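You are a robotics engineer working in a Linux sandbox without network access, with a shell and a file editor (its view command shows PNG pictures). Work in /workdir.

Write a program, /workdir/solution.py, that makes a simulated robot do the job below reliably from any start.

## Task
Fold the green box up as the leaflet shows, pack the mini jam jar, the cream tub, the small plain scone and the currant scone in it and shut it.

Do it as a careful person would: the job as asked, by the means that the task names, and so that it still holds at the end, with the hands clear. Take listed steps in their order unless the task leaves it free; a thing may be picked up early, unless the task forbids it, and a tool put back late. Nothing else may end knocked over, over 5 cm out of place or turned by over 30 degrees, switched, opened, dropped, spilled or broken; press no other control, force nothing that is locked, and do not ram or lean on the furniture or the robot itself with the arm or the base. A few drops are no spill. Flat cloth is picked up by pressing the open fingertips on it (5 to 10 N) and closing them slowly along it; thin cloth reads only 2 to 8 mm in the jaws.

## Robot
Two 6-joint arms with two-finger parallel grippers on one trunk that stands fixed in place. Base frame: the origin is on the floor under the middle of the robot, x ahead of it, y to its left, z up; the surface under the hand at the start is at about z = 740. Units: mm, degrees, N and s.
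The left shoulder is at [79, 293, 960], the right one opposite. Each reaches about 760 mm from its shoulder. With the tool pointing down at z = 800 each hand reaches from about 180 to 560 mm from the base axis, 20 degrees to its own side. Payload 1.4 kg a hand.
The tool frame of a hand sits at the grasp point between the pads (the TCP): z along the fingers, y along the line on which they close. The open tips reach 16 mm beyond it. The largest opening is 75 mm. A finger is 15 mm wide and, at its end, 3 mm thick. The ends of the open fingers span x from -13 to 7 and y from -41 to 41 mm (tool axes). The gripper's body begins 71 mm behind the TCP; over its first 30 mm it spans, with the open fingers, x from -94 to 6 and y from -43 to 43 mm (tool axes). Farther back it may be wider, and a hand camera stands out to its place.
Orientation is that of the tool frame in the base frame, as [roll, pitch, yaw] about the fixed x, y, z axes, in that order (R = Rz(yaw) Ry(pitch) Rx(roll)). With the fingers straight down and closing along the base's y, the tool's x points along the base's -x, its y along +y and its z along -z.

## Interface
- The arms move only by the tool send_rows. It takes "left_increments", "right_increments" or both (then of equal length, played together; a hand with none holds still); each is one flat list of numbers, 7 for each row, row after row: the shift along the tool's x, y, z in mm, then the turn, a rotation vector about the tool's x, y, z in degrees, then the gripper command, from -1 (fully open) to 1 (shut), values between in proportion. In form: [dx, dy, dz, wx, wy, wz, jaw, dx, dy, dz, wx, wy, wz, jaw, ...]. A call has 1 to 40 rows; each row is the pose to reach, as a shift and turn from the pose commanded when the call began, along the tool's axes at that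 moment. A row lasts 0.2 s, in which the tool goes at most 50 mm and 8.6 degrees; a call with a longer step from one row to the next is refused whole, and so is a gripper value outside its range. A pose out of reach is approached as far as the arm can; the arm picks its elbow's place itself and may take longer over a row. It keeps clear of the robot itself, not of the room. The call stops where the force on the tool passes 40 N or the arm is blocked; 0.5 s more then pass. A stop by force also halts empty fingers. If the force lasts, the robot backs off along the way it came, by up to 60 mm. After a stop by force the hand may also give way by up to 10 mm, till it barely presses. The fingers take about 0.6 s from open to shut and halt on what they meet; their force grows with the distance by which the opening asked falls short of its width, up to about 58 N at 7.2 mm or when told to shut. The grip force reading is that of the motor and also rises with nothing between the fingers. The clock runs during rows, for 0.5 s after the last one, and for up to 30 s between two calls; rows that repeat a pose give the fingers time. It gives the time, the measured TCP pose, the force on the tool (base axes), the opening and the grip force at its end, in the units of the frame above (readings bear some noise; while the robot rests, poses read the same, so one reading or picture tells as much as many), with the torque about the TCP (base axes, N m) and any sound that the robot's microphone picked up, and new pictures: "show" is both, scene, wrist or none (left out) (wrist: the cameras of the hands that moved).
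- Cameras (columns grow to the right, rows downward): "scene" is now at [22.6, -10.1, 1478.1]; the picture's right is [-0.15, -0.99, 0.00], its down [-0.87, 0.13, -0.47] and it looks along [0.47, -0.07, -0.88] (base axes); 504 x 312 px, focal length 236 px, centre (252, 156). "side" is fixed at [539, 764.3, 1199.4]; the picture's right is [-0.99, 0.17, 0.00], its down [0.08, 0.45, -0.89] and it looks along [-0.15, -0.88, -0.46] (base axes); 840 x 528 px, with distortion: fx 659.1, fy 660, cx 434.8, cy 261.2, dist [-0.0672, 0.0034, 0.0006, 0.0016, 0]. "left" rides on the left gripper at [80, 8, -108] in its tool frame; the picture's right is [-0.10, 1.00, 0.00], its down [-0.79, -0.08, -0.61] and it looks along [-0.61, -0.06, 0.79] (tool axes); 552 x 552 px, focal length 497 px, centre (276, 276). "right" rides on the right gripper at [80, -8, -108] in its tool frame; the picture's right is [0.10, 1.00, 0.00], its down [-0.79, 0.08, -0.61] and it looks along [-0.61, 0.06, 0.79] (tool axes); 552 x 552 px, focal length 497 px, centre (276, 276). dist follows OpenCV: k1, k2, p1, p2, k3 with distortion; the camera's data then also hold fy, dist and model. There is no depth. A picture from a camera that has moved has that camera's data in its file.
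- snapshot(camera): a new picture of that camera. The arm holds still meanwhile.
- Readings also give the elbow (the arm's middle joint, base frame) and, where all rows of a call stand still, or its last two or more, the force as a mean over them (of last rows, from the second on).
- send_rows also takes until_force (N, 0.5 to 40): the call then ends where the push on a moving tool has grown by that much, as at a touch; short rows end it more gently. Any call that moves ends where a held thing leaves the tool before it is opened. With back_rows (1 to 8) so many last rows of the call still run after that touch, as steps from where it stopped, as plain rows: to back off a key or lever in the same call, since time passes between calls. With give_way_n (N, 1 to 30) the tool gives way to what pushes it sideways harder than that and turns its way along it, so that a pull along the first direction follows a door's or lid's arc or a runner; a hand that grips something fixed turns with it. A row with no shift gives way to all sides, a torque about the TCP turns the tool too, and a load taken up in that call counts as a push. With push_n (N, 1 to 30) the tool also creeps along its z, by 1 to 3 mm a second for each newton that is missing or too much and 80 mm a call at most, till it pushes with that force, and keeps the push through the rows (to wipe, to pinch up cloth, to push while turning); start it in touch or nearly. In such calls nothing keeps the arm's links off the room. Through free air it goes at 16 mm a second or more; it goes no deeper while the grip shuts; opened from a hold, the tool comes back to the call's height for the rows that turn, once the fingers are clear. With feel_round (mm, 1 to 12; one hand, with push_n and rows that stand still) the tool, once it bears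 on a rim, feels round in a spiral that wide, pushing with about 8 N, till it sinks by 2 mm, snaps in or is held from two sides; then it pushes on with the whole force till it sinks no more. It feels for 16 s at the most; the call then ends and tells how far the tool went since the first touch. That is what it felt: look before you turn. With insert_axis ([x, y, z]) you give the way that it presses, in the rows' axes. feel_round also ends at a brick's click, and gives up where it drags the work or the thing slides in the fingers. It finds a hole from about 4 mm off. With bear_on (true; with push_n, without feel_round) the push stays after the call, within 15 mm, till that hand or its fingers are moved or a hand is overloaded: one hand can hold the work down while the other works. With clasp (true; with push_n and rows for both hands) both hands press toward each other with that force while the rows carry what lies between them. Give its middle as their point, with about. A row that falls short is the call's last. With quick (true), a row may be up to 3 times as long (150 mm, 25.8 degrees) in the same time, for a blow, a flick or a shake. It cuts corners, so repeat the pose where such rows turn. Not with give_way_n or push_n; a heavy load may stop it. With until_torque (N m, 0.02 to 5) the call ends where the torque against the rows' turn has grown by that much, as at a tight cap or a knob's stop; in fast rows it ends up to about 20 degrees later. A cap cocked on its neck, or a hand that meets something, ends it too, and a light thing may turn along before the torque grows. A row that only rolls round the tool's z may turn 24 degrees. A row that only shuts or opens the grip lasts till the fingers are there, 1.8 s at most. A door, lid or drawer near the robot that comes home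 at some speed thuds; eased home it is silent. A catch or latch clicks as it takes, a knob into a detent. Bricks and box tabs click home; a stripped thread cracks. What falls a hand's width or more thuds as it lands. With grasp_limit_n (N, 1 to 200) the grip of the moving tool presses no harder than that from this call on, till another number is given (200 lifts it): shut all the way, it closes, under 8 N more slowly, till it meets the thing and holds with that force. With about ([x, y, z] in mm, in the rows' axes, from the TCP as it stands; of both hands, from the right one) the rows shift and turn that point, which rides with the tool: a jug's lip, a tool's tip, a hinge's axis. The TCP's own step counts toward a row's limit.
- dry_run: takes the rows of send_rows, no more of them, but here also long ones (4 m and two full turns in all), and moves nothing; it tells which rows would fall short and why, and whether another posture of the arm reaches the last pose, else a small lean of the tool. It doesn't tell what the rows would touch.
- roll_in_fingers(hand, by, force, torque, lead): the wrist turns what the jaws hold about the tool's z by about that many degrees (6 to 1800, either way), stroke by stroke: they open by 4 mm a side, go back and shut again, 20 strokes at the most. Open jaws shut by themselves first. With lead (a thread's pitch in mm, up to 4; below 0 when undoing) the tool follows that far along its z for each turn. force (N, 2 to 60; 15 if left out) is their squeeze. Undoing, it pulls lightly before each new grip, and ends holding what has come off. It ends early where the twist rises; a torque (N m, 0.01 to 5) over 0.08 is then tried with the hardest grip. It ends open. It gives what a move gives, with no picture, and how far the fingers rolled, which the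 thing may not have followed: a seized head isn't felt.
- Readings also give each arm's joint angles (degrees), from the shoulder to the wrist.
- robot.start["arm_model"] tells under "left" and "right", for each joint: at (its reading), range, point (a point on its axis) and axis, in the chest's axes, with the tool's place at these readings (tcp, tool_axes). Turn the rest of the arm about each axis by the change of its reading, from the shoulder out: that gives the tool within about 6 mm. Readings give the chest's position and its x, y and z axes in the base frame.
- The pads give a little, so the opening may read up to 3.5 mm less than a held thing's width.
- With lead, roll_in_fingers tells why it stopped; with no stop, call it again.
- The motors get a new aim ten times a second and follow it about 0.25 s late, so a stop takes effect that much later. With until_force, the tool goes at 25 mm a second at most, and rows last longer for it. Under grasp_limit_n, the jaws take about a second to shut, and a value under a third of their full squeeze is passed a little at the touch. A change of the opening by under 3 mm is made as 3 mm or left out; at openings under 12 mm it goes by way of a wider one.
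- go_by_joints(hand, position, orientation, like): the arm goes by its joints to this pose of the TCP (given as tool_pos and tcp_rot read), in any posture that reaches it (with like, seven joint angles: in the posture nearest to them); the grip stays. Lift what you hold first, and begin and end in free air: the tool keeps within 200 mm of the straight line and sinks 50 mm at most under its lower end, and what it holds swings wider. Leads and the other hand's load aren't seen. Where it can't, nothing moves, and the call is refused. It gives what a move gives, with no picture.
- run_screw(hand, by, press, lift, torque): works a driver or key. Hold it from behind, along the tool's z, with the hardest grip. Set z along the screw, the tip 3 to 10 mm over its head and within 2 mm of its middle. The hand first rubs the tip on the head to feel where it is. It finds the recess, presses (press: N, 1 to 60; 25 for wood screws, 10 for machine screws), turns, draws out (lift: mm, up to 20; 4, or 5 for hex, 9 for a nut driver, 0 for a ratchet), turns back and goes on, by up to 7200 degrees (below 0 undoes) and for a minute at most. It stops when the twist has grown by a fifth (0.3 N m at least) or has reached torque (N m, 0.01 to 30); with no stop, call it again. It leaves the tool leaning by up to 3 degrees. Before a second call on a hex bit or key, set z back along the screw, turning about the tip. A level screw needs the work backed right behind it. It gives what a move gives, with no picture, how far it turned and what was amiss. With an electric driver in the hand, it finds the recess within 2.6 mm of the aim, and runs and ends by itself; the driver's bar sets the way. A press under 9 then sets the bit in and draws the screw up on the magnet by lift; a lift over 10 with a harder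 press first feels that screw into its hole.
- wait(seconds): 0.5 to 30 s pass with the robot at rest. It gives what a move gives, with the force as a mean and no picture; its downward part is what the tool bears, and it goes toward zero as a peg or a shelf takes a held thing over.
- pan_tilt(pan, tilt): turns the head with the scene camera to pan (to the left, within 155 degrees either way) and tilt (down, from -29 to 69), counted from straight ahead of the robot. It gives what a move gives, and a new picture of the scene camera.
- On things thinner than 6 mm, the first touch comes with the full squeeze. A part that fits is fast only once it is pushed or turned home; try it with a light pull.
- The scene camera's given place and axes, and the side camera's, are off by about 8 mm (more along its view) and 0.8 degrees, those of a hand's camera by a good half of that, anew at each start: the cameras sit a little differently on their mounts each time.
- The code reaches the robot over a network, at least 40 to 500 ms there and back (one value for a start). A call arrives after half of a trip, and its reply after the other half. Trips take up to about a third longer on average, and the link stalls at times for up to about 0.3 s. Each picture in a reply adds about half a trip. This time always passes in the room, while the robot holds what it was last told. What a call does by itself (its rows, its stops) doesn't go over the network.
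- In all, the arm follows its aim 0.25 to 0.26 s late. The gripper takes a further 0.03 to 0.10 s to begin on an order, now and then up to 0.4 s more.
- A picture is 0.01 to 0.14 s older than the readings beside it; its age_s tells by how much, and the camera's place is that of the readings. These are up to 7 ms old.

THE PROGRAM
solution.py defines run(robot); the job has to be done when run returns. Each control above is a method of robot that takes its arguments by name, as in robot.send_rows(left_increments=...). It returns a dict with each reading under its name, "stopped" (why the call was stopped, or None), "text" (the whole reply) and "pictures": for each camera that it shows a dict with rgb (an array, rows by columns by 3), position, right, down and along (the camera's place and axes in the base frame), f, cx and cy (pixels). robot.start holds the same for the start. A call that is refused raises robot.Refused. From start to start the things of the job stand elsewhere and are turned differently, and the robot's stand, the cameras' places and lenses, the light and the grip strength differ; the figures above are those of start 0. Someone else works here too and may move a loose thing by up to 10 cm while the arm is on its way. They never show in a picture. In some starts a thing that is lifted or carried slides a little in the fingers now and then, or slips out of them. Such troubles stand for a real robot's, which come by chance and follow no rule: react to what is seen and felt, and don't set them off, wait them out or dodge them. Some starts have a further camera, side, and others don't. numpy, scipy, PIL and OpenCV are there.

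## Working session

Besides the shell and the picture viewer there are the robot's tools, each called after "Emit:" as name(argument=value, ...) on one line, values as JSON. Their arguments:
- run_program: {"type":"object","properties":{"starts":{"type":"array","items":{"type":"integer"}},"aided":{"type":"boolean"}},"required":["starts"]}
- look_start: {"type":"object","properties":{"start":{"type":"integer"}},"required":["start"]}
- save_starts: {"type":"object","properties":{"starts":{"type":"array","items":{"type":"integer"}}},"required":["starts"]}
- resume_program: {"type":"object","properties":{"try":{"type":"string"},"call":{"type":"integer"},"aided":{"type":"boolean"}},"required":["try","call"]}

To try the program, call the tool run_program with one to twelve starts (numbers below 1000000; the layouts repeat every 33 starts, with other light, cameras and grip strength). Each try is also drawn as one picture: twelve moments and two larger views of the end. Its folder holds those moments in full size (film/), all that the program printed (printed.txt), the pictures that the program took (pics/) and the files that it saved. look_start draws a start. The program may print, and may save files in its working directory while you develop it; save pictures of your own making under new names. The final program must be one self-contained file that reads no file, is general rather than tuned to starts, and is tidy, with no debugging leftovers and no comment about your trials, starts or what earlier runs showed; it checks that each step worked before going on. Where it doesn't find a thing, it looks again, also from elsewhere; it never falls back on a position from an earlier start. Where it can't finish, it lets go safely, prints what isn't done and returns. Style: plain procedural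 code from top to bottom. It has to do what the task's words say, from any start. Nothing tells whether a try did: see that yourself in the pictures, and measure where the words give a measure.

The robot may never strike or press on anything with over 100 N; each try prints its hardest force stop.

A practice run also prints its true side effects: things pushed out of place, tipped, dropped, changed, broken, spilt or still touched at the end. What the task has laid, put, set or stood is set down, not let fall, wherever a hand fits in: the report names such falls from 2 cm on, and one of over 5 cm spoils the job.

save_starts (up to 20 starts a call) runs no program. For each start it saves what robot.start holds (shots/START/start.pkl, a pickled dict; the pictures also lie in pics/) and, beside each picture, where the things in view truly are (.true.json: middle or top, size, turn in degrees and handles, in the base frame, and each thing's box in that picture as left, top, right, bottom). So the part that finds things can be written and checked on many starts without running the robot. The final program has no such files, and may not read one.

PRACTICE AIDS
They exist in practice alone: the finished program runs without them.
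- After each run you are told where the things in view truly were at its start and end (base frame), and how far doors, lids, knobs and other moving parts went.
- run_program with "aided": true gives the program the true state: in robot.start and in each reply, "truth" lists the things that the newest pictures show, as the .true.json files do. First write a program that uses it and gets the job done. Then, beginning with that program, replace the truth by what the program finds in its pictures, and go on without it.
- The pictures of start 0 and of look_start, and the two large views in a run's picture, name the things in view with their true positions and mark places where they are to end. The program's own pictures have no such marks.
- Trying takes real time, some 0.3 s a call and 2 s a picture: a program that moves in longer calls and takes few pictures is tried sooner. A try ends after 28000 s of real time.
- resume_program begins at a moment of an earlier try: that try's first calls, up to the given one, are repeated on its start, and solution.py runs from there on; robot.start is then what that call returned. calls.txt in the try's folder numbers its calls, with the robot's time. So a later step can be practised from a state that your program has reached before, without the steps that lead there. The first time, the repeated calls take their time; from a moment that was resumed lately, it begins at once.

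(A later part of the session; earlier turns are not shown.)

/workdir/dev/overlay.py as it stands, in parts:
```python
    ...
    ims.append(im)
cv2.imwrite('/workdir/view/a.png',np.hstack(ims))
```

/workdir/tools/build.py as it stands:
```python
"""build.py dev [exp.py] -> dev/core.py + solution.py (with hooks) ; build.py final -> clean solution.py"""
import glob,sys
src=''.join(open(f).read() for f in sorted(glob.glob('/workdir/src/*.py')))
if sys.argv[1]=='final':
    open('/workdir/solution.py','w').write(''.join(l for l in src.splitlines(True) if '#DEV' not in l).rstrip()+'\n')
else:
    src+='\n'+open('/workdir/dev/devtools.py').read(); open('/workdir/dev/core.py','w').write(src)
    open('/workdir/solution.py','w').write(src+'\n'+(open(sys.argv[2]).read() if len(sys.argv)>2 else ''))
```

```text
truly, at the start (base frame, mm): green box middle [363.0, 78.0, 741.0], turned -107.0 degrees; mini jam jar middle [515.0, -260.0, 761.0], turned 152.0 degrees; green box inside top [367.0, 77.0, 743.0], turned -107.0 degrees; cream tub middle [320.0, -291.0, 757.0], turned 165.0 degrees; small plain scone middle [488.0, 379.0, 758.0], turned -37.0 degrees; currant scone middle [559.0, 293.0, 758.0], turned 16.0 degrees; striped candy cane middle [299.0, 484.0, 786.0], turned -90.0 degrees; pointed fir biscuit middle [349.0, 522.0, 791.0], turned -90.0 degrees; gingerbread fence middle [299.0, 568.0, 770.0], turned -90.0 degrees; flat-topped fir biscuit middle [349.0, 618.0, 785.0], turned -90.0 degrees; gingerbread side wall middle [399.0, 601.0, 784.0], turned -90.0 degrees; red door biscuit middle [299.0, 651.0, 777.0], turned -90.0 degrees; gingerbread chimney middle [399.0, 487.0, 784.0], turned -90.0 degrees; gingerbread roof panel middle [449.0, 570.0, 798.0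], turned -90.0 degrees; slotted biscuit stand middle [399.0, 570.0, 751.0], turned -90.0 degrees; doorway gable middle [499.0, 570.0, 815.0], turned -90.0 degrees
truly, at the end (base frame, mm): green box middle [383.0, 73.0, 741.0], turned -89.0 degrees; mini jam jar middle [358.0, 89.0, 764.0], turned 147.0 degrees; green box inside top [387.0, 73.0, 743.0], turned -89.0 degrees; cream tub middle [357.0, 28.0, 760.0], turned 142.0 degrees; small plain scone middle [404.0, 117.0, 761.0], turned -41.0 degrees; currant scone middle [401.0, 57.0, 761.0], turned 18.0 degrees; striped candy cane middle [299.0, 484.0, 786.0], turned -90.0 degrees; pointed fir biscuit middle [349.0, 522.0, 791.0], turned -90.0 degrees; gingerbread chimney middle [399.0, 487.0, 784.0], turned -90.0 degrees; gingerbread fence middle [299.0, 568.0, 770.0], turned -90.0 degrees; flat-topped fir biscuit middle [349.0, 618.0, 785.0], turned -90.0 degrees; gingerbread roof panel middle [449.0, 570.0, 798.0], turned -90.0 degrees; gingerbread side wall middle [399.0, 601.0, 784.0], turned -90.0 degrees; slotted biscuit stand middle [399.0, 570.0, 751.0], turned -90.0 degrees; red door biscuit middle [299.0, 651.0, 777.0], turned -90.0 degrees; green box left wall top middle [380.0, 173.0, 808.0], turned to 82.9 degrees (shut 90.0, open 0.0)
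truly, parts that move: green box right wall top turns from 90 (shut) to 0 (open) degrees: 0 at the start, -0.2 to 98.5 on the way, 82.3 at the end; green box right inner wall turns from 90 (shut) to 0 (open) degrees: 0 at the start, -0.1 to 109.3 on the way, 97 at the end; green box right outer wall turns from 90 (shut) to 0 (open) degrees: 0 at the start, 0 to 90.4 on the way, 89.6 at the end; green box right front ear turns from 90 (shut) to 0 (open) degrees: -0 at the start, -72.7 to 172 on the way, 89.5 at the end; green box right back ear turns from 90 (shut) to 0 (open) degrees: 0 at the start, 0 to 172 on the way, 89.6 at the end; green box front wall turns from 90 (shut) to 0 (open) degrees: 0 at the start, 0 to 159.7 on the way, 89.4 at the end; green box left front ear turns from 90 (shut) to 0 (open) degrees: -0 at the start, -72.7 to 172 on the way, 89.6 at the end; green box back wall turns from 90 (shut) to 0 (open) degrees: -0 at the start, -0.1 to 91 on the way, 91 at the end

start 387: the program ran to its end; ended at 986 s after 451 calls; force stops 0; side effects: none; picture: runs/096_start387/film.png
truly, at the start (base frame, mm): green box middle [396.0, -3.0, 741.0], turned -83.0 degrees; mini jam jar middle [533.0, -450.0, 761.0], turned -31.0 degrees; green box inside top [400.0, -3.0, 743.0], turned -83.0 degrees; cream tub middle [476.0, -316.0, 757.0], turned -110.0 degrees; small plain scone middle [584.0, 181.0, 760.0], turned 50.0 degrees; currant scone middle [527.0, 287.0, 758.0], turned -121.0 degrees; striped candy cane middle [349.0, 384.0, 786.0], turned -90.0 degrees; green box right inner wall middle [421.0, -211.0, 741.0], turned to 0.0 degrees (shut 90.0, open 0.0); green box right wall top middle [417.0, -175.0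, 741.0], turned to 0.0 degrees (shut 90.0, open 0.0); gingerbread fence middle [349.0, 468.0, 770.0], turned -90.0 degrees; green box right outer wall middle [413.0, -139.0, 741.0], turned to -0.0 degrees (shut 90.0, open 0.0); green box right front ear middle [319.0, -141.0, 741.0], turned to -0.0 degrees (shut 90.0, open 0.0); pointed fir biscuit middle [399.0, 422.0, 791.0], turned -90.0 degrees; red door biscuit middle [349.0, 551.0, 777.0], turned -90.0 degrees; flat-topped fir biscuit middle [399.0, 518.0, 785.0], turned -90.0 degrees; gingerbread chimney middle [449.0, 387.0, 784.0], turned -90.0 degrees
truly, at the end (base frame, mm): green box middle [385.0, -25.0, 741.0], turned -89.0 degrees; mini jam jar middle [363.0, -72.0, 764.0], turned -9.0 degrees; green box inside top [389.0, -25.0, 743.0], turned -89.0 degrees; cream tub middle [407.0, -46.0, 760.0], turned -107.0 degrees; small plain scone middle [406.0, 18.0, 761.0], turned 66.0 degrees; currant scone middle [362.0, -8.0, 761.0], turned -120.0 degrees; striped candy cane middle [349.0, 384.0, 786.0], turned -90.0 degrees; gingerbread fence middle [349.0, 468.0, 770.0], turned -90.0 degrees; pointed fir biscuit middle [399.0, 422.0, 791.0], turned -90.0 degrees; red door biscuit middle [349.0, 551.0, 777.0], turned -90.0 degrees; flat-topped fir biscuit middle [399.0, 518.0, 785.0], turned -90.0 degrees; gingerbread chimney middle [449.0, 387.0, 784.0], turned -90.0 degrees; gingerbread side wall middle [449.0, 501.0, 784.0], turned -90.0 degrees; gingerbread roof panel middle [499.0, 470.0, 798.0], turned -90.0 degrees; slotted biscuit stand middle [449.0, 470.0, 751.0], turned -90.0 degrees; doorway gable middle [549.0, 470.0, 815.0], turned -90.0 degrees
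truly, parts that move: green box right inner wall turns from 90 (shut) to 0 (open) degrees: 0 at the start, -0.1 to 111.3 on the way, 97.2 at the end; green box right wall top turns from 90 (shut) to 0 (open) degrees: 0 at the start, 0 to 98.9 on the way, 82.1 at the end; green box right outer wall turns from 90 (shut) to 0 (open) degrees: -0 at the start, -0 to 90.4 on the way, 89.6 at the end; green box right front ear turns from 90 (shut) to 0 (open) degrees: -0 at the start, -75.8 to 172 on the way, 89.5 at the end; green box right back ear turns from 90 (shut) to 0 (open) degrees: 0 at the start, 0 to 172 on the way, 89.6 at the end; green box front wall turns from 90 (shut) to 0 (open) degrees: 0 at the start, 0 to 160.6 on the way, 89.2 at the end; green box back wall turns from 90 (shut) to 0 (open) degrees: -0 at the start, -0 to 91.1 on the way, 91.1 at the end; green box left outer wall turns from 90 (shut) to 0 (open) degrees: -0 at the start, -0 to 90.4 on the way, 89.6 at the end

start 388: the program ran to its end; ended at 985 s after 452 calls; force stops 0; side effects: none; picture: runs/096_start388/film.png
truly, at the start (base frame, mm): green box middle [390.0, 30.0, 741.0], turned -89.0 degrees; mini jam jar middle [422.0, -294.0, 761.0], turned -10.0 degrees; green box inside top [394.0, 30.0, 743.0], turned -89.0 degrees; cream tub middle [518.0, -263.0, 757.0], turned -53.0 degrees; small plain scone middle [592.0, 225.0, 758.0], turned 76.0 degrees; currant scone middle [330.0, 327.0, 758.0], turned 57.0 degrees; green box left front ear middle [295.0, 156.0, 741.0], turned to -0.0 degrees (shut 90.0, open 0.0); green box left outer wall middle [388.0, 167.0, 741.0], turned to 0.0 degrees (shut 90.0, open 0.0); green box front wall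 middle [295.0, 29.0, 741.0], turned to 0.0 degrees (shut 90.0, open 0.0); green box left wall top middle [388.0, 203.0, 741.0], turned to 0.0 degrees (shut 90.0, open 0.0); green box left inner wall middle [387.0, 239.0, 741.0], turned to 0.0 degrees (shut 90.0, open 0.0); green box left back ear middle [481.0, 159.0, 741.0], turned to 0.0 degrees (shut 90.0, open 0.0); green box back wall middle [484.0, 31.0, 741.0], turned to -0.0 degrees (shut 90.0, open 0.0); green box right front ear middle [298.0, -98.0, 741.0], turned to -0.0 degrees (shut 90.0, open 0.0); green box right outer wall middle [391.0, -106.0, 741.0], turned to 0.0 degrees (shut 90.0, open 0.0); green box left lid wing middle [576.0, 149.0, 741.0], turned to 0.0 degrees (shut 90.0, open 0.0)
truly, at the end (base frame, mm): green box middle [383.0, 24.0, 741.0], turned -91.0 degrees; mini jam jar middle [404.0, 64.0, 764.0], turned -10.0 degrees; green box inside top [387.0, 24.0, 743.0], turned -91.0 degrees; cream tub middle [405.0, 4.0, 760.0], turned -59.0 degrees; small plain scone middle [358.0, 42.0, 761.0], turned 83.0 degrees; currant scone middle [359.0, -18.0, 761.0], turned 49.0 degrees; striped candy cane middle [349.0, 434.0, 786.0], turned -90.0 degrees; pointed fir biscuit middle [399.0, 472.0, 791.0], turned -90.0 degrees; gingerbread fence middle [349.0, 518.0, 770.0], turned -90.0 degrees; gingerbread chimney middle [449.0, 437.0, 784.0], turned -90.0 degrees; flat-topped fir biscuit middle [399.0, 568.0, 785.0], turned -90.0 degrees; red door biscuit middle [349.0, 601.0, 777.0], turned -90.0 degrees; gingerbread side wall middle [449.0, 551.0, 784.0], turned -90.0 degrees; gingerbread roof panel middle [499.0, 520.0, 798.0], turned -90.0 degrees; slotted biscuit stand middle [449.0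, 520.0, 751.0], turned -90.0 degrees; doorway gable middle [549.0, 520.0, 815.0], turned -90.0 degrees
truly, parts that move: green box left front ear turns from 90 (shut) to 0 (open) degrees: -0 at the start, -71.6 to 172 on the way, 89.6 at the end; green box left outer wall turns from 90 (shut) to 0 (open) degrees: 0 at the start, 0 to 90.4 on the way, 89.6 at the end; green box front wall turns from 90 (shut) to 0 (open) degrees: 0 at the start, 0 to 159.4 on the way, 89.2 at the end; green box left wall top turns from 90 (shut) to 0 (open) degrees: 0 at the start, 0 to 98.8 on the way, 81.8 at the end; green box left inner wall turns from 90 (shut) to 0 (open) degrees: 0 at the start, 0 to 111.1 on the way, 97.5 at the end; green box left back ear turns from 90 (shut) to 0 (open) degrees: 0 at the start, -1.2 to 169.7 on the way, 89.6 at the end; green box back wall turns from 90 (shut) to 0 (open) degrees: -0 at the start, -0 to 91.1 on the way, 91.1 at the end; green box right front ear turns from 90 (shut) to 0 (open) degrees: -0 at the start, -71.6 to 172 on the way, 89.5 at the end

start 389: the program ran to its end; ended at 1046 s after 461 calls; force stops 1, the hardest at 40 N; side effects: none; picture: runs/096_start389/film.png
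truly, at the start (base frame, mm): green box middle [457.0, 42.0, 741.0], turned -96.0 degrees; mini jam jar middle [290.0, -259.0, 761.0], turned 164.0 degrees; green box inside top [461.0, 42.0, 743.0], turned -96.0 degrees; cream tub middle [424.0, -299.0, 757.0], turned -113.0 degrees; small plain scone middle [603.0, 259.0, 758.0], turned 43.0 degrees; currant scone middle [299.0, 279.0, 758.0], turned -99.0 degrees; green box right front ear middle [351.0, -75.0, 741.0], turned to -0.0 degrees (shut 90.0, open 0.0); green box front wall middle [363.0, 52.0, 741.0], turned to 0.0 degrees (shut 90.0, open 0.0); green box left front ear middle [377.0, 179.0, 741.0], turned to -0.0 degrees (shut 90.0, open 0.0); green box right wall top middle [439.0, -129.0, 741.0], turned to 0.0 degrees (shut 90.0, open 0.0); green box right outer wall middle [443.0, -93.0, 741.0], turned to 0.0 degrees (shut 90.0, open 0.0); green box right inner wall middle [435.0, -165.0, 741.0], turned to 0.0 degrees (shut 90.0, open 0.0); green box left outer wall middle [471.0, 178.0, 741.0], turned to 0.0 degrees (shut 90.0, open 0.0); green box left wall top middle [475.0, 214.0, 741.0], turned to 0.0 degrees (shut 90.0, open 0.0); green box left inner wall middle [479.0, 250.0, 741.0], turned to 0.0 degrees (shut 90.0, open 0.0); green box right back ear middle [536.0, -94.0, 741.0], turned to 0.0 degrees (shut 90.0, open 0.0)
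truly, at the end (base frame, mm): green box middle [389.0, 0.0, 741.0], turned -89.0 degrees; mini jam jar middle [408.0, 42.0, 764.0], turned 112.0 degrees; green box inside top [393.0, 1.0, 743.0], turned -89.0 degrees; cream tub middle [412.0, -20.0, 760.0], turned -112.0 degrees; small plain scone middle [365.0, -44.0, 761.0], turned 47.0 degrees; currant scone middle [363.0, 17.0, 761.0], turned -47.0 degrees; striped candy cane middle [349.0, 434.0, 786.0], turned -90.0 degrees; pointed fir biscuit middle [399.0, 472.0, 791.0], turned -90.0 degrees; gingerbread fence middle [349.0, 518.0, 770.0], turned -90.0 degrees; gingerbread chimney middle [449.0, 437.0, 784.0], turned -90.0 degrees; flat-topped fir biscuit middle [399.0, 568.0, 785.0], turned -90.0 degrees; red door biscuit middle [349.0, 601.0, 777.0], turned -90.0 degrees; gingerbread side wall middle [449.0, 551.0, 784.0], turned -90.0 degrees; gingerbread roof panel middle [499.0, 520.0, 798.0], turned -90.0 degrees; slotted biscuit stand middle [449.0, 520.0, 751.0], turned -90.0 degrees; doorway gable middle [549.0, 520.0, 815.0], turned -90.0 degrees
truly, parts that move: green box right front ear turns from 90 (shut) to 0 (open) degrees: -0 at the start, -67.9 to 172 on the way, 89.5 at the end; green box front wall turns from 90 (shut) to 0 (open) degrees: 0 at the start, 0 to 159.1 on the way, 89.3 at the end; green box left front ear turns from 90 (shut) to 0 (open) degrees: -0 at the start, -67.9 to 172 on the way, 89.5 at the end; green box right wall top turns from 90 (shut) to 0 (open) degrees: 0 at the start, 0 to 98.5 on the way, 82.9 at the end; green box right outer wall turns from 90 (shut) to 0 (open) degrees: 0 at the start, 0 to 90.4 on the way, 89.6 at the end; green box right inner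 wall turns from 90 (shut) to 0 (open) degrees: 0 at the start, -0.1 to 108.8 on the way, 96.4 at the end; green box left outer wall turns from 90 (shut) to 0 (open) degrees: 0 at the start, -0.1 to 90.4 on the way, 89.6 at the end; green box left wall top turns from 90 (shut) to 0 (open) degrees: 0 at the start, 0 to 98.5 on the way, 82.1 at the end

start 390: the program ran to its end; ended at 934 s after 439 calls; force stops 0; side effects: none; picture: runs/096_start390/film.png
truly, at the start (base frame, mm): green box middle [416.0, 23.0, 741.0], turned -81.0 degrees; mini jam jar middle [575.0, -191.0, 761.0], turned 15.0 degrees; green box inside top [420.0, 24.0, 743.0], turned -81.0 degrees; cream tub middle [491.0, -281.0, 757.0], turned 134.0 degrees; small plain scone middle [697.0, 355.0, 758.0], turned -123.0 degrees; currant scone middle [683.0, 260.0, 758.0], turned 21.0 degrees; striped candy cane middle [399.0, 484.0, 786.0], turned -90.0 degrees; gingerbread fence middle [399.0, 568.0, 770.0], turned -90.0 degrees; pointed fir biscuit middle [449.0, 522.0, 791.0], turned -90.0 degrees; red door biscuit middle [399.0, 651.0, 777.0], turned -90.0 degrees; gingerbread chimney middle [499.0, 487.0, 784.0], turned -90.0 degrees; flat-topped fir biscuit middle [449.0, 618.0, 785.0], turned -90.0 degrees; gingerbread side wall middle [499.0, 601.0, 784.0], turned -90.0 degrees; slotted biscuit stand middle [499.0, 570.0, 751.0], turned -90.0 degrees; gingerbread roof panel middle [549.0, 570.0, 798.0], turned -90.0 degrees; green box left inner wall middle [385.0, 229.0, 741.0], turned to 0.0 degrees (shut 90.0, open 0.0)
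truly, at the end (base frame, mm): green box middle [394.0, 7.0, 741.0], turned -88.0 degrees; mini jam jar middle [371.0, -40.0, 764.0], turned 7.0 degrees; green box inside top [398.0, 7.0, 743.0], turned -88.0 degrees; cream tub middle [368.0, 20.0, 760.0], turned 133.0 degrees; small plain scone middle [416.0, -10.0, 761.0], turned -124.0 degrees; currant scone middle [417.0, 50.0, 761.0], turned 35.0 degrees; striped candy cane middle [399.0, 484.0, 786.0], turned -90.0 degrees; pointed fir biscuit middle [449.0, 522.0, 791.0], turned -90.0 degrees; gingerbread fence middle [399.0, 568.0, 770.0], turned -90.0 degrees; gingerbread chimney middle [499.0, 487.0, 784.0], turned -90.0 degrees; flat-topped fir biscuit middle [449.0, 618.0, 785.0], turned -90.0 degrees; red door biscuit middle [399.0, 651.0, 777.0], turned -90.0 degrees; gingerbread side wall middle [499.0, 601.0, 784.0], turned -90.0 degrees; slotted biscuit stand middle [499.0, 570.0, 751.0], turned -90.0 degrees; gingerbread roof panel middle [549.0, 570.0, 798.0], turned -90.0 degrees; green box left wall top middle [391.0, 107.0, 808.0], turned to 83.3 degrees (shut 90.0, open 0.0)
truly, parts that move: green box left inner wall turns from 90 (shut) to 0 (open) degrees: 0 at the start, 0 to 107.2 on the way, 96.1 at the end; green box left wall top turns from 90 (shut) to 0 (open) degrees: 0 at the start, 0 to 98.6 on the way, 83.3 at the end; green box front wall turns from 90 (shut) to 0 (open) degrees: 0 at the start, 0 to 159.6 on the way, 89.2 at the end; green box back wall turns from 90 (shut) to 0 (open) degrees: -0 at the start, -0 to 91.2 on the way, 91.1 at the end; green box left outer wall turns from 90 (shut) to 0 (open) degrees: 0 at the start, 0 to 90.4 on the way, 89.6 at the end;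 green box left front ear turns from 90 (shut) to 0 (open) degrees: -0 at the start, -72.5 to 172 on the way, 89.5 at the end; green box right outer wall turns from 90 (shut) to 0 (open) degrees: 0 at the start, 0 to 90.4 on the way, 89.6 at the end; green box right front ear turns from 90 (shut) to 0 (open) degrees: -0 at the start, -72.5 to 172 on the way, 89.5 at the end

start 391: the program ran to its end; ended at 1012 s after 459 calls; force stops 0; side effects: none; picture: runs/096_start391/film.png
truly, at the start (base frame, mm): green box middle [444.0, 16.0, 741.0], turned -100.0 degrees; mini jam jar middle [551.0, -327.0, 761.0], turned -97.0 degrees; green box inside top [448.0, 15.0, 743.0], turned -100.0 degrees; cream tub middle [473.0, -338.0, 757.0], turned 38.0 degrees; small plain scone middle [501.0, 325.0, 758.0], turned -63.0 degrees; currant scone middle [647.0, 267.0, 758.0], turned 115.0 degrees; green box left front ear middle [376.0, 158.0, 741.0], turned to -0.0 degrees (shut 90.0, open 0.0); green box front wall middle [351.0, 33.0, 741.0], turned to 0.0 degrees (shut 90.0, open 0.0); green box left outer wall middle [469.0, 150.0, 741.0], turned to 0.0 degrees (shut 90.0, open 0.0); green box right front ear middle [329.0, -93.0, 741.0], turned to -0.0 degrees (shut 90.0, open 0.0); green box left wall top middle [475.0, 186.0, 741.0], turned to 0.0 degrees (shut 90.0, open 0.0); green box left inner wall middle [482.0, 221.0, 741.0], turned to 0.0 degrees (shut 90.0, open 0.0); green box right wall top middle [413.0, -154.0, 741.0], turned to 0.0 degrees (shut 90.0, open 0.0); green box right outer wall middle [419.0, -118.0, 741.0], turned to 0.0 degrees (shut 90.0, open 0.0); green box right inner wall middle [406.0, -189.0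, 741.0], turned to 0.0 degrees (shut 90.0, open 0.0); green box left back ear middle [559.0, 124.0, 741.0], turned to 0.0 degrees (shut 90.0, open 0.0)
truly, at the end (base frame, mm): green box middle [400.0, 17.0, 741.0], turned -90.0 degrees; mini jam jar middle [423.0, -4.0, 764.0], turned -94.0 degrees; green box inside top [404.0, 17.0, 743.0], turned -90.0 degrees; cream tub middle [375.0, -31.0, 760.0], turned 42.0 degrees; small plain scone middle [423.0, 58.0, 761.0], turned -63.0 degrees; currant scone middle [379.0, 32.0, 761.0], turned 120.0 degrees; striped candy cane middle [349.0, 434.0, 786.0], turned -90.0 degrees; pointed fir biscuit middle [399.0, 472.0, 791.0], turned -90.0 degrees; gingerbread fence middle [349.0, 518.0, 770.0], turned -90.0 degrees; gingerbread chimney middle [449.0, 437.0, 784.0], turned -90.0 degrees; flat-topped fir biscuit middle [399.0, 568.0, 785.0], turned -90.0 degrees; red door biscuit middle [349.0, 601.0, 777.0], turned -90.0 degrees; gingerbread side wall middle [449.0, 551.0, 784.0], turned -90.0 degrees; gingerbread roof panel middle [499.0, 520.0, 798.0], turned -90.0 degrees; slotted biscuit stand middle [449.0, 520.0, 751.0], turned -90.0 degrees; doorway gable middle [549.0, 520.0, 815.0], turned -90.0 degrees
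truly, parts that move: green box left front ear turns from 90 (shut) to 0 (open) degrees: -0 at the start, -74.6 to 172 on the way, 89.6 at the end; green box front wall turns from 90 (shut) to 0 (open) degrees: 0 at the start, 0 to 160.3 on the way, 89.2 at the end; green box left outer wall turns from 90 (shut) to 0 (open) degrees: 0 at the start, -0.1 to 90.4 on the way, 89.6 at the end; green box right front ear turns from 90 (shut) to 0 (open) degrees: -0 at the start, -74.6 to 172 on the way, 89.6 at the end; green box left wall top turns from 90 (shut) to 0 (open) degrees: 0 at the start, 0 to 98.8 on the way, 84.5 at the end; green box left inner wall turns from 90 (shut) to 0 (open) degrees: 0 at the start, 0 to 108.5 on the way, 94.8 at the end; green box right wall top turns from 90 (shut) to 0 (open) degrees: 0 at the start, -0.3 to 98.6 on the way, 82.6 at the end; green box right outer wall turns from 90 (shut) to 0 (open) degrees: 0 at the start, 0 to 90.4 on the way, 89.6 at the end

start 393: the program ran to its end; ended at 938 s after 462 calls; force stops 0; side effects: none; picture: runs/096_start393/film.png
truly, at the start (base frame, mm): green box middle [410.0, 76.0, 741.0], turned -123.0 degrees; mini jam jar middle [512.0, -274.0, 761.0], turned 15.0 degrees; green box inside top [413.0, 73.0, 743.0], turned -123.0 degrees; cream tub middle [630.0, -213.0, 757.0], turned -10.0 degrees; small plain scone middle [700.0, 181.0, 758.0], turned -36.0 degrees; currant scone middle [569.0, 355.0, 758.0], turned 56.0 degrees; green box right wall top middle [316.0, -70.0, 741.0], turned to 0.0 degrees (shut 90.0, open 0.0); green box right inner wall middle [297.0, -100.0, 741.0], turned to 0.0 degrees (shut 90.0, open 0.0); green box right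 outer wall middle [336.0, -39.0, 741.0], turned to 0.0 degrees (shut 90.0, open 0.0); green box front wall middle [330.0, 127.0, 741.0], turned to 0.0 degrees (shut 90.0, open 0.0); green box left front ear middle [400.0, 233.0, 741.0], turned to -0.0 degrees (shut 90.0, open 0.0); green box right back ear middle [419.0, -82.0, 741.0], turned to 0.0 degrees (shut 90.0, open 0.0); green box left outer wall middle [483.0, 190.0, 741.0], turned to 0.0 degrees (shut 90.0, open 0.0); green box right front ear middle [262.0, 19.0, 741.0], turned to -0.0 degrees (shut 90.0, open 0.0); green box left wall top middle [503.0, 221.0, 741.0], turned to 0.0 degrees (shut 90.0, open 0.0); green box left inner wall middle [522.0, 251.0, 741.0], turned to 0.0 degrees (shut 90.0, open 0.0)
truly, at the end (base frame, mm): green box middle [406.0, 8.0, 741.0], turned -89.0 degrees; mini jam jar middle [427.0, -9.0, 764.0], turned 12.0 degrees; green box inside top [410.0, 8.0, 743.0], turned -89.0 degrees; cream tub middle [435.0, 54.0, 760.0], turned -11.0 degrees; small plain scone middle [396.0, 24.0, 761.0], turned -11.0 degrees; currant scone middle [382.0, -36.0, 761.0], turned 50.0 degrees; striped candy cane middle [399.0, 434.0, 786.0], turned -90.0 degrees; gingerbread fence middle [399.0, 518.0, 770.0], turned -90.0 degrees; pointed fir biscuit middle [449.0, 472.0, 791.0], turned -90.0 degrees; gingerbread chimney middle [499.0, 437.0, 784.0], turned -90.0 degrees; red door biscuit middle [399.0, 601.0, 777.0], turned -90.0 degrees; flat-topped fir biscuit middle [449.0, 568.0, 785.0], turned -90.0 degrees; gingerbread side wall middle [499.0, 551.0, 784.0], turned -90.0 degrees; slotted biscuit stand middle [499.0, 520.0, 751.0], turned -90.0 degrees; gingerbread roof panel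 middle [549.0, 520.0, 798.0], turned -90.0 degrees; doorway gable middle [599.0, 520.0, 815.0], turned -90.0 degrees
truly, parts that move: green box right wall top turns from 90 (shut) to 0 (open) degrees: 0 at the start, 0 to 98.9 on the way, 81.1 at the end; green box right inner wall turns from 90 (shut) to 0 (open) degrees: 0 at the start, -0.1 to 109 on the way, 98.2 at the end; green box right outer wall turns from 90 (shut) to 0 (open) degrees: 0 at the start, 0 to 90.4 on the way, 89.6 at the end; green box front wall turns from 90 (shut) to 0 (open) degrees: 0 at the start, 0 to 160.2 on the way, 89.3 at the end; green box left front ear turns from 90 (shut) to 0 (open) degrees: -0 at the start, -74.4 to 172 on the way, 89.6 at the end; green box right back ear turns from 90 (shut) to 0 (open) degrees: 0 at the start, 0 to 172 on the way, 89.6 at the end; green box left outer wall turns from 90 (shut) to 0 (open) degrees: 0 at the start, 0 to 90.4 on the way, 89.6 at the end; green box right front ear turns from 90 (shut) to 0 (open) degrees: -0 at the start, -74.4 to 172 on the way, 89.6 at the end

start 394: the program ran to its end; ended at 946 s after 467 calls; force stops 0; side effects: none; picture: runs/096_start394/film.png
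truly, at the start (base frame, mm): green box middle [346.0, 54.0, 741.0], turned -60.0 degrees; mini jam jar middle [538.0, -256.0, 761.0], turned -79.0 degrees; green box inside top [350.0, 56.0, 743.0], turned -60.0 degrees; cream tub middle [445.0, -400.0, 757.0], turned 22.0 degrees; small plain scone middle [571.0, 214.0, 761.0], turned 112.0 degrees; currant scone middle [382.0, 332.0, 758.0], turned 131.0 degrees; green box right front ear middle [328.0, -103.0, 741.0], turned to -0.0 degrees (shut 90.0, open 0.0); green box right outer wall middle [414.0, -64.0, 741.0], turned to -0.0 degrees (shut 90.0, open 0.0); green box right wall top middle [432.0, -96.0, 741.0], turned to -0.0 degrees (shut 90.0, open 0.0); green box front wall middle [264.0, 7.0, 741.0], turned to 0.0 degrees (shut 90.0, open 0.0); green box right inner wall middle [450.0, -127.0, 741.0], turned to -0.0 degrees (shut 90.0, open 0.0); green box left outer wall middle [279.0, 173.0, 741.0], turned to 0.0 degrees (shut 90.0, open 0.0); green box left wall top middle [261.0, 204.0, 741.0], turned to 0.0 degrees (shut 90.0, open 0.0); green box left back ear middle [364.0, 211.0, 741.0], turned to 0.0 degrees (shut 90.0, open 0.0); green box left front ear middle [202.0, 119.0, 741.0], turned to -0.0 degrees (shut 90.0, open 0.0); green box back wall middle [428.0, 101.0, 742.0], turned to 0.0 degrees (shut 90.0, open 0.0)
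truly, at the end (base frame, mm): green box middle [401.0, 0.0, 741.0], turned -89.0 degrees; mini jam jar middle [421.0, -19.0, 764.0], turned -85.0 degrees; green box inside top [405.0, 0.0, 743.0], turned -89.0 degrees; cream tub middle [422.0, 40.0, 760.0], turned 40.0 degrees; small plain scone middle [373.0, 18.0, 761.0], turned 123.0 degrees; currant scone middle [375.0, -43.0, 761.0], turned 123.0 degrees; striped candy cane middle [349.0, 434.0, 786.0], turned -90.0 degrees; pointed fir biscuit middle [399.0, 472.0, 791.0], turned -90.0 degrees; gingerbread fence middle [349.0, 518.0, 770.0], turned -90.0 degrees; gingerbread chimney middle [449.0, 437.0, 784.0], turned -90.0 degrees; flat-topped fir biscuit middle [399.0, 568.0, 785.0], turned -90.0 degrees; red door biscuit middle [349.0, 601.0, 777.0], turned -90.0 degrees; gingerbread side wall middle [449.0, 551.0, 784.0], turned -90.0 degrees; gingerbread roof panel middle [499.0, 520.0, 798.0], turned -90.0 degrees; slotted biscuit stand middle [449.0, 520.0, 751.0], turned -90.0 degrees; doorway gable middle [549.0, 520.0, 815.0], turned -90.0 degrees
truly, parts that move: green box right front ear turns from 90 (shut) to 0 (open) degrees: -0 at the start, -71.7 to 172 on the way, 89.6 at the end; green box right outer wall turns from 90 (shut) to 0 (open) degrees: -0 at the start, -0 to 90.4 on the way, 89.7 at the end; green box right wall top turns from 90 (shut) to 0 (open) degrees: -0 at the start, -0.3 to 98.5 on the way, 80.8 at the end; green box front wall turns from 90 (shut) to 0 (open) degrees: 0 at the start, 0 to 159.4 on the way, 89.2 at the end; green box right inner wall turns from 90 (shut) to 0 (open) degrees: -0 at the start, -0.1 to 111.8 on the way, 98.5 at the end; green box left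 outer wall turns from 90 (shut) to 0 (open) degrees: 0 at the start, 0 to 90.4 on the way, 89.6 at the end; green box left wall top turns from 90 (shut) to 0 (open) degrees: 0 at the start, -0.4 to 98.7 on the way, 82.7 at the end; green box left back ear turns from 90 (shut) to 0 (open) degrees: 0 at the start, -1.1 to 169.8 on the way, 89.6 at the end

start 395: the program ran to its end; ended at 960 s after 476 calls; force stops 0; side effects: none; picture: runs/096_start395/film.png
truly, at the start (base frame, mm): green box middle [301.0, -2.0, 741.0], turned -52.0 degrees; mini jam jar middle [311.0, -241.0, 761.0], turned 64.0 degrees; green box inside top [304.0, 0.0, 743.0], turned -52.0 degrees; cream tub middle [502.0, -240.0, 757.0], turned 9.0 degrees; small plain scone middle [474.0, 366.0, 758.0], turned -26.0 degrees; currant scone middle [373.0, 301.0, 758.0], turned -18.0 degrees; green box left lid wing middle [376.0, 206.0, 741.0], turned to 0.0 degrees (shut 90.0, open 0.0); green box left back ear middle [294.0, 155.0, 741.0], turned to 0.0 degrees (shut 90.0, open 0.0); green box lid middle [448.0, 114.0, 741.0], turned to -0.0 degrees (shut 90.0, open 0.0); green box back wall middle [375.0, 56.0, 741.0], turned to -0.0 degrees (shut 90.0, open 0.0); green box right front ear middle [307.0, -160.0, 741.0], turned to -0.0 degrees (shut 90.0, open 0.0); green box left outer wall middle [216.0, 105.0, 741.0], turned to 0.0 degrees (shut 90.0, open 0.0); green box tuck flap middle [517.0, 170.0, 741.0], turned to -0.0 degrees (shut 90.0, open 0.0); green box right outer wall middle [385.0, -109.0, 741.0], turned to 0.0 degrees (shut 90.0, open 0.0); green box left wall top middle [193.0, 133.0, 741.0], turned to 0.0 degrees (shut 90.0, open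 0.0); green box right wall top middle [408.0, -138.0, 741.0], turned to 0.0 degrees (shut 90.0, open 0.0)
truly, at the end (base frame, mm): green box middle [384.0, 43.0, 741.0], turned -91.0 degrees; mini jam jar middle [407.0, 83.0, 764.0], turned -29.0 degrees; green box inside top [388.0, 43.0, 743.0], turned -91.0 degrees; cream tub middle [405.0, 22.0, 760.0], turned 3.0 degrees; small plain scone middle [359.0, 59.0, 761.0], turned -34.0 degrees; currant scone middle [357.0, 0.0, 761.0], turned -17.0 degrees; striped candy cane middle [299.0, 484.0, 786.0], turned -90.0 degrees; pointed fir biscuit middle [349.0, 522.0, 791.0], turned -90.0 degrees; gingerbread chimney middle [399.0, 487.0, 784.0], turned -90.0 degrees; gingerbread fence middle [299.0, 568.0, 770.0], turned -90.0 degrees; flat-topped fir biscuit middle [349.0, 618.0, 785.0], turned -90.0 degrees; gingerbread roof panel middle [449.0, 570.0, 798.0], turned -90.0 degrees; gingerbread side wall middle [399.0, 601.0, 784.0], turned -90.0 degrees; slotted biscuit stand middle [399.0, 570.0, 751.0], turned -90.0 degrees; red door biscuit middle [299.0, 651.0, 777.0], turned -90.0 degrees; doorway gable middle [499.0, 570.0, 815.0], turned -90.0 degrees
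truly, parts that move: green box left lid wing turns from 90 (shut) to 0 (open) degrees: 0 at the start, 0 to 172 on the way, 90.5 at the end; green box left back ear turns from 90 (shut) to 0 (open) degrees: 0 at the start, 0 to 171.1 on the way, 89.6 at the end; green box lid turns from 90 (shut) to 0 (open) degrees: -0 at the start, -6.7 to 91.1 on the way, 91.1 at the end; green box back wall turns from 90 (shut) to 0 (open) degrees: -0 at the start, -0.1 to 91.1 on the way, 91.1 at the end; green box right front ear turns from 90 (shut) to 0 (open) degrees: -0 at the start, -74.5 to 172 on the way, 89.6 at the end; green box left outer wall turns from 90 (shut) to 0 (open) degrees: 0 at the start, 0 to 90.4 on the way, 89.6 at the end; green box tuck flap turns from 90 (shut) to 0 (open) degrees: -0 at the start, -1.3 to 106.9 on the way, 88.6 at the end; green box right outer wall turns from 90 (shut) to 0 (open) degrees: 0 at the start, 0 to 90.4 on the way, 89.6 at the end
```

```bash
cd /workdir; for d in runs/096_*; do echo ${d: -3} $(grep -h 'SAVED' $d/log.txt | sed 's/ SAVED /:/; s/#//' | tr '\n' ' ') $(grep 'CMP' $d/log.txt | tail -1 | grep -o 'Li=[^ ]*\|Tu=[^ ]*' | tr '\n' ' '); done; grep -H 'STOP\|leant\|BEND\|TIGHT\|FAIL' runs/096_*/log.txt | sed 's/runs.096_start//; s/.log.txt//; s/  */ /g' | cut -c1-140 | head -40; ls runs/096_start377/film
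```

```text
377 31:cal 111:laid_out 131:ear 142:back 166:front 225:left 246:right 255:up 273:one 295:folded 314:packed1 332:packed2 351:packed3 369:packed4 369:packed 398:wings 411:tuck 439:entered 451:shut Li=91 Tu=85?
378 33:cal 128:laid_out 148:ear 159:back 183:front 242:left 263:right 272:up 290:one 312:folded 355:packed1 373:packed2 390:packed3 409:packed4 409:packed 438:wings 451:tuck 480:entered 492:shut Li=91 Tu=86/89
379 32:cal 96:laid_out 123:ear 134:back 161:front 220:left 241:right 250:up 268:one 298:folded 318:packed1 342:packed2 361:packed3 379:packed4 379:packed 408:wings 421:tuck 449:entered 461:shut Li=92 Tu=86?
380 29:cal 129:laid_out 149:ear 160:back 185:front 235:left 256:right 265:up 283:one 305:folded 325:packed1 342:packed2 359:packed3 377:packed4 377:packed 406:wings 419:tuck 443:entered 455:shut Li=91 Tu=86?
387 31:cal 111:laid_out 131:ear 142:back 166:front 216:left 237:right 246:up 264:one 286:folded 307:packed1 324:packed2 349:packed3 368:packed4 368:packed 397:wings 410:tuck 439:entered 451:shut Li=92 Tu=86?
388 29:cal 122:laid_out 142:ear 153:back 177:front 227:left 248:right 257:up 275:one 297:folded 316:packed1 334:packed2 353:packed3 371:packed4 371:packed 400:wings 413:tuck 440:entered 452:shut Li=91 Tu=86?
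389 32:cal 132:laid_out 152:ear 163:back 190:front 240:left 261:right 270:up 288:one 310:folded 329:packed1 346:packed2 365:packed3 383:packed4 383:packed 412:wings 425:tuck 449:entered 461:shut Li=92 Tu=86?
390 31:cal 96:laid_out 123:ear 134:back 158:front 217:left 238:right 247:up 265:one 287:folded 306:packed1 325:packed2 342:packed3 360:packed4 360:packed 389:wings 402:tuck 427:entered 439:shut Li=91 Tu=86/89
391 31:cal 117:laid_out 137:ear 148:back 172:front 231:left 252:right 261:up 279:one 301:folded 322:packed1 339:packed2 356:packed3 375:packed4 375:packed 404:wings 417:tuck 447:entered 459:shut Li=91 Tu=85?
393 30:cal 120:laid_out 140:ear 151:back 176:front 235:left 256:right 265:up 283:one 305:folded 325:packed1 343:packed2 361:packed3 379:packed4 379:packed 408:wings 421:tuck 450:entered 462:shut Li=90 Tu=85/88
394 29:cal 115:laid_out 142:ear 153:back 177:front 236:left 257:right 266:up 284:one 314:folded 333:packed1 351:packed2 370:packed3 389:packed4 389:packed 418:wings 431:tuck 455:entered 467:shut Li=92 Tu=85?
395 29:cal 140:laid_out 160:ear 171:back 196:front 255:left 276:right 285:up 303:one 325:folded 344:packed1 362:packed2 380:packed3 398:packed4 398:packed 427:wings 440:tuck 464:entered 476:shut Li=91 Tu=85?
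379:#149 STOP fold_front_wall/sweep stopped in row 2 (left hand): the force on the tool passed its limit at 40 N (the readings are from afte
379:#168 TIGHT left platform 59 arms 8 [ 7.5 337. 44. -15.1 -12. -8. 0. ]
379:#168 TIGHT left platform 59 arms 8 [ 7.5 337. 44. -15.1 -12. -8. 0. ]
380:#242 TIGHT right platform 56 arms 6 [ -6.6 334.2 43.9 14.6 12. -8. 0. ]
380:#242 TIGHT right platform 54 arms 3 [ -7.2 331.9 43.8 15.3 12. -8. 0. ]
380:#242 TIGHT right platform 54 arms 3 [ -7.2 331.9 43.8 15.3 12. -8. 0. ]
387:#173 TIGHT left platform 57 arms 8 [-28.5 335.1 44.1 -15.5 -12. -7.9 0. ]
387:#173 TIGHT left platform 57 arms 8 [-28.5 335.1 44.1 -15.5 -12. -7.9 0. ]
388:#234 TIGHT right platform 53 arms 8 [ 40.5 331.4 44.7 14.6 11.9 -8.1 0. ]
388:#234 TIGHT right platform 53 arms 8 [ 40.5 331.4 44.7 14.6 11.9 -8.1 0. ]
389:#178 STOP fold_front_wall/sweep stopped in row 2 (left hand): the force on the tool passed its limit at 40 N (the readings are from afte
390:#224 TIGHT right platform 57 arms 9 [ 57.5 335. 44.6 14.4 12. -8. 0. ]
390:#224 TIGHT right platform 55 arms 7 [ 56.9 333. 44.5 14.9 12. -8. 0. ]
390:#224 TIGHT right platform 55 arms 7 [ 56.9 333. 44.5 14.9 12. -8. 0. ]
391:#238 TIGHT right platform 53 arms 8 [ 56.2 331.7 43.9 14.5 11.9 -8.1 0. ]
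391:#238 TIGHT right platform 53 arms 8 [ 56.2 331.7 43.9 14.5 11.9 -8.1 0. ]
395:#262 TIGHT right platform 57 arms 7 [ 25. 334.3 44.3 15.3 12. -8. 0. ]
395:#262 TIGHT right platform 57 arms 7 [ 25. 334.3 44.3 15.3 12. -8. 0. ]
00_0s.png
01_71s.png
02_143s.png
03_277s.png
04_381s.png
05_504s.png
06_634s.png
07_729s.png
08_775s.png
09_819s.png
10_887s.png
11_980s.png
```

```bash
cd /workdir; cat > tools/ends.py <<'E'
# ends.py NNN : the last hand picture of each run's box, and a crop of the last film frame
import sys, glob, cv2, numpy as np
rows=[]
for d in sorted(sum([glob.glob(f'/workdir/runs/{n}_start*') for n in sys.argv[1:]],[])):
    a=cv2.imread(sorted(glob.glob(d+'/pics/*_right.png'))[-1]); a=cv2.resize(np.rot90(a,2)[150:552,75:477].copy(),(250,250),interpolation=cv2.INTER_AREA)
    b=cv2.imread(sorted(glob.glob(d+'/pics/*_scene.png'))[-1]).astype(float); g=(b[...,1]>1.15*b[...,2])&(b[...,1]>b[...,0]); g[:130]=0
    v,u=[int(np.median(k)) for k in np.nonzero(g)]; b=np.pad(b,((40,40),(40,40),(0,0)))[v+5:v+75,u+5:u+75].astype(np.uint8)
    im=np.hstack([a,cv2.resize(b,(250,250),interpolation=cv2.INTER_CUBIC)]); cv2.putText(im,d.split('start')[1],(4,16),0,0.55,(0,255,255),2); rows.append(im)
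while len(rows)%3: rows.append(rows[0]*0)
cv2.imwrite('/workdir/view/a.png',np.vstack([np.hstack(rows[i:i+3]) for i in range(0,len(rows),3)]))
E
rm -f view/a.png; python3 tools/ends.py 096
```

```text
(no output)
```

View /workdir/view/a.png

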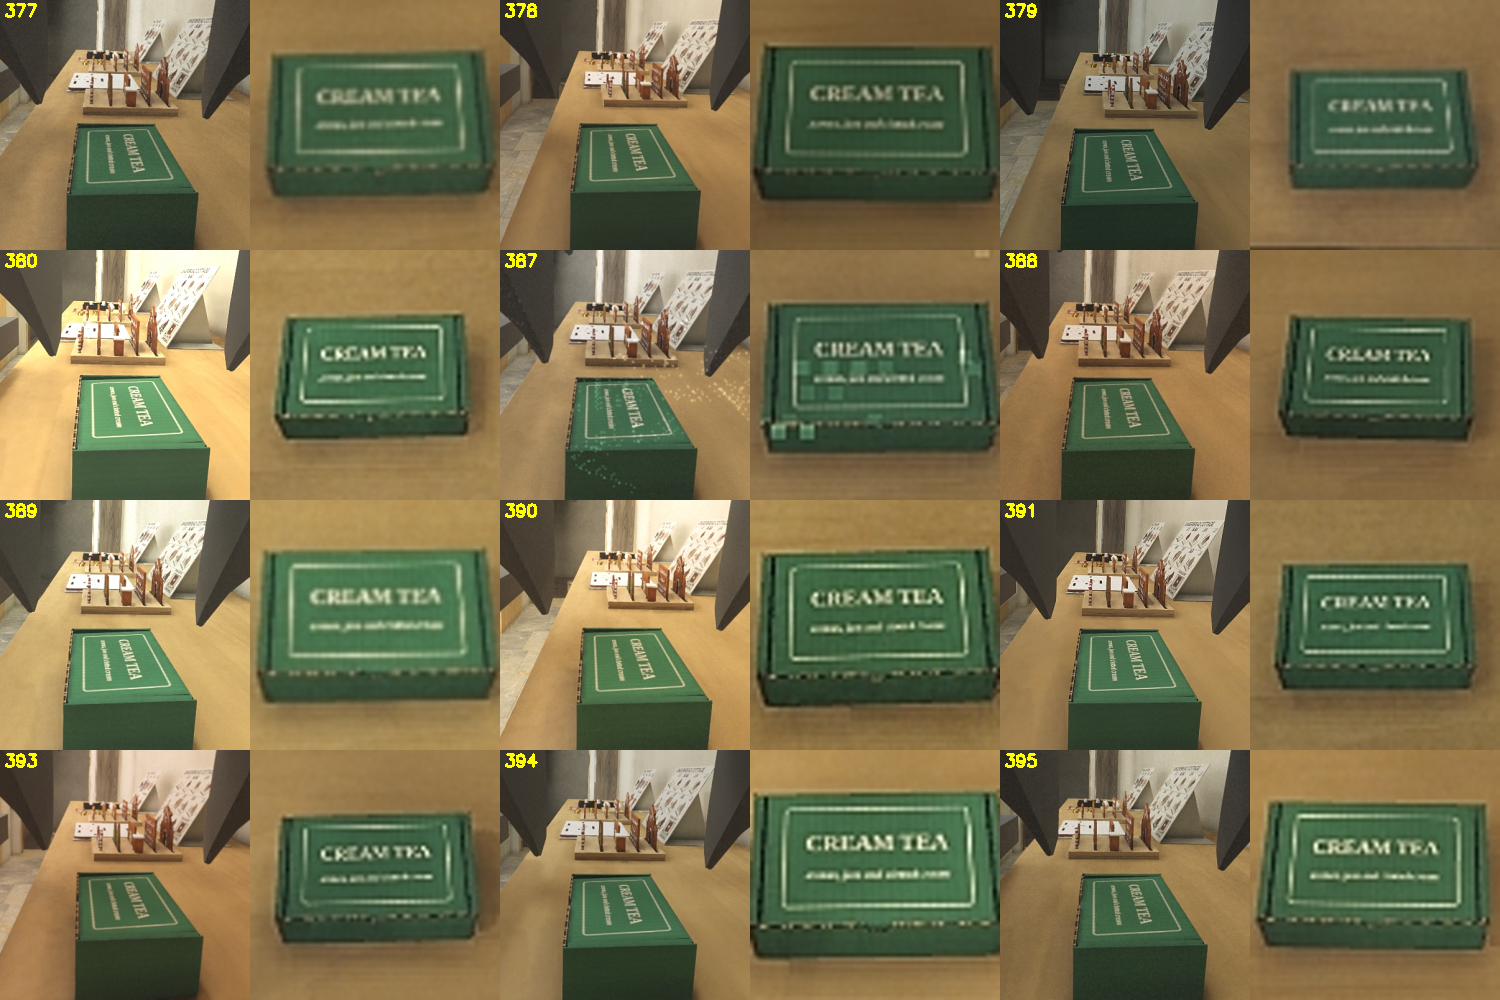

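```bash
cd /workdir && python3 tools/build.py final && wc -l solution.py src/*.py && python3 -m pyflakes solution.py 2>&1 | head -20; grep -n "DEV\|truth\|pkl\|pickle\|open(" solution.py | head -20
```

```text
  2062 solution.py
    55 src/a_base.py
   243 src/b_model.py
   267 src/c_move.py
   246 src/d_see.py
   113 src/e_find.py
   429 src/f_carry.py
   486 src/g_fold.py
   290 src/h_shut.py
  4191 total
python3.13: No module named pyflakes
```

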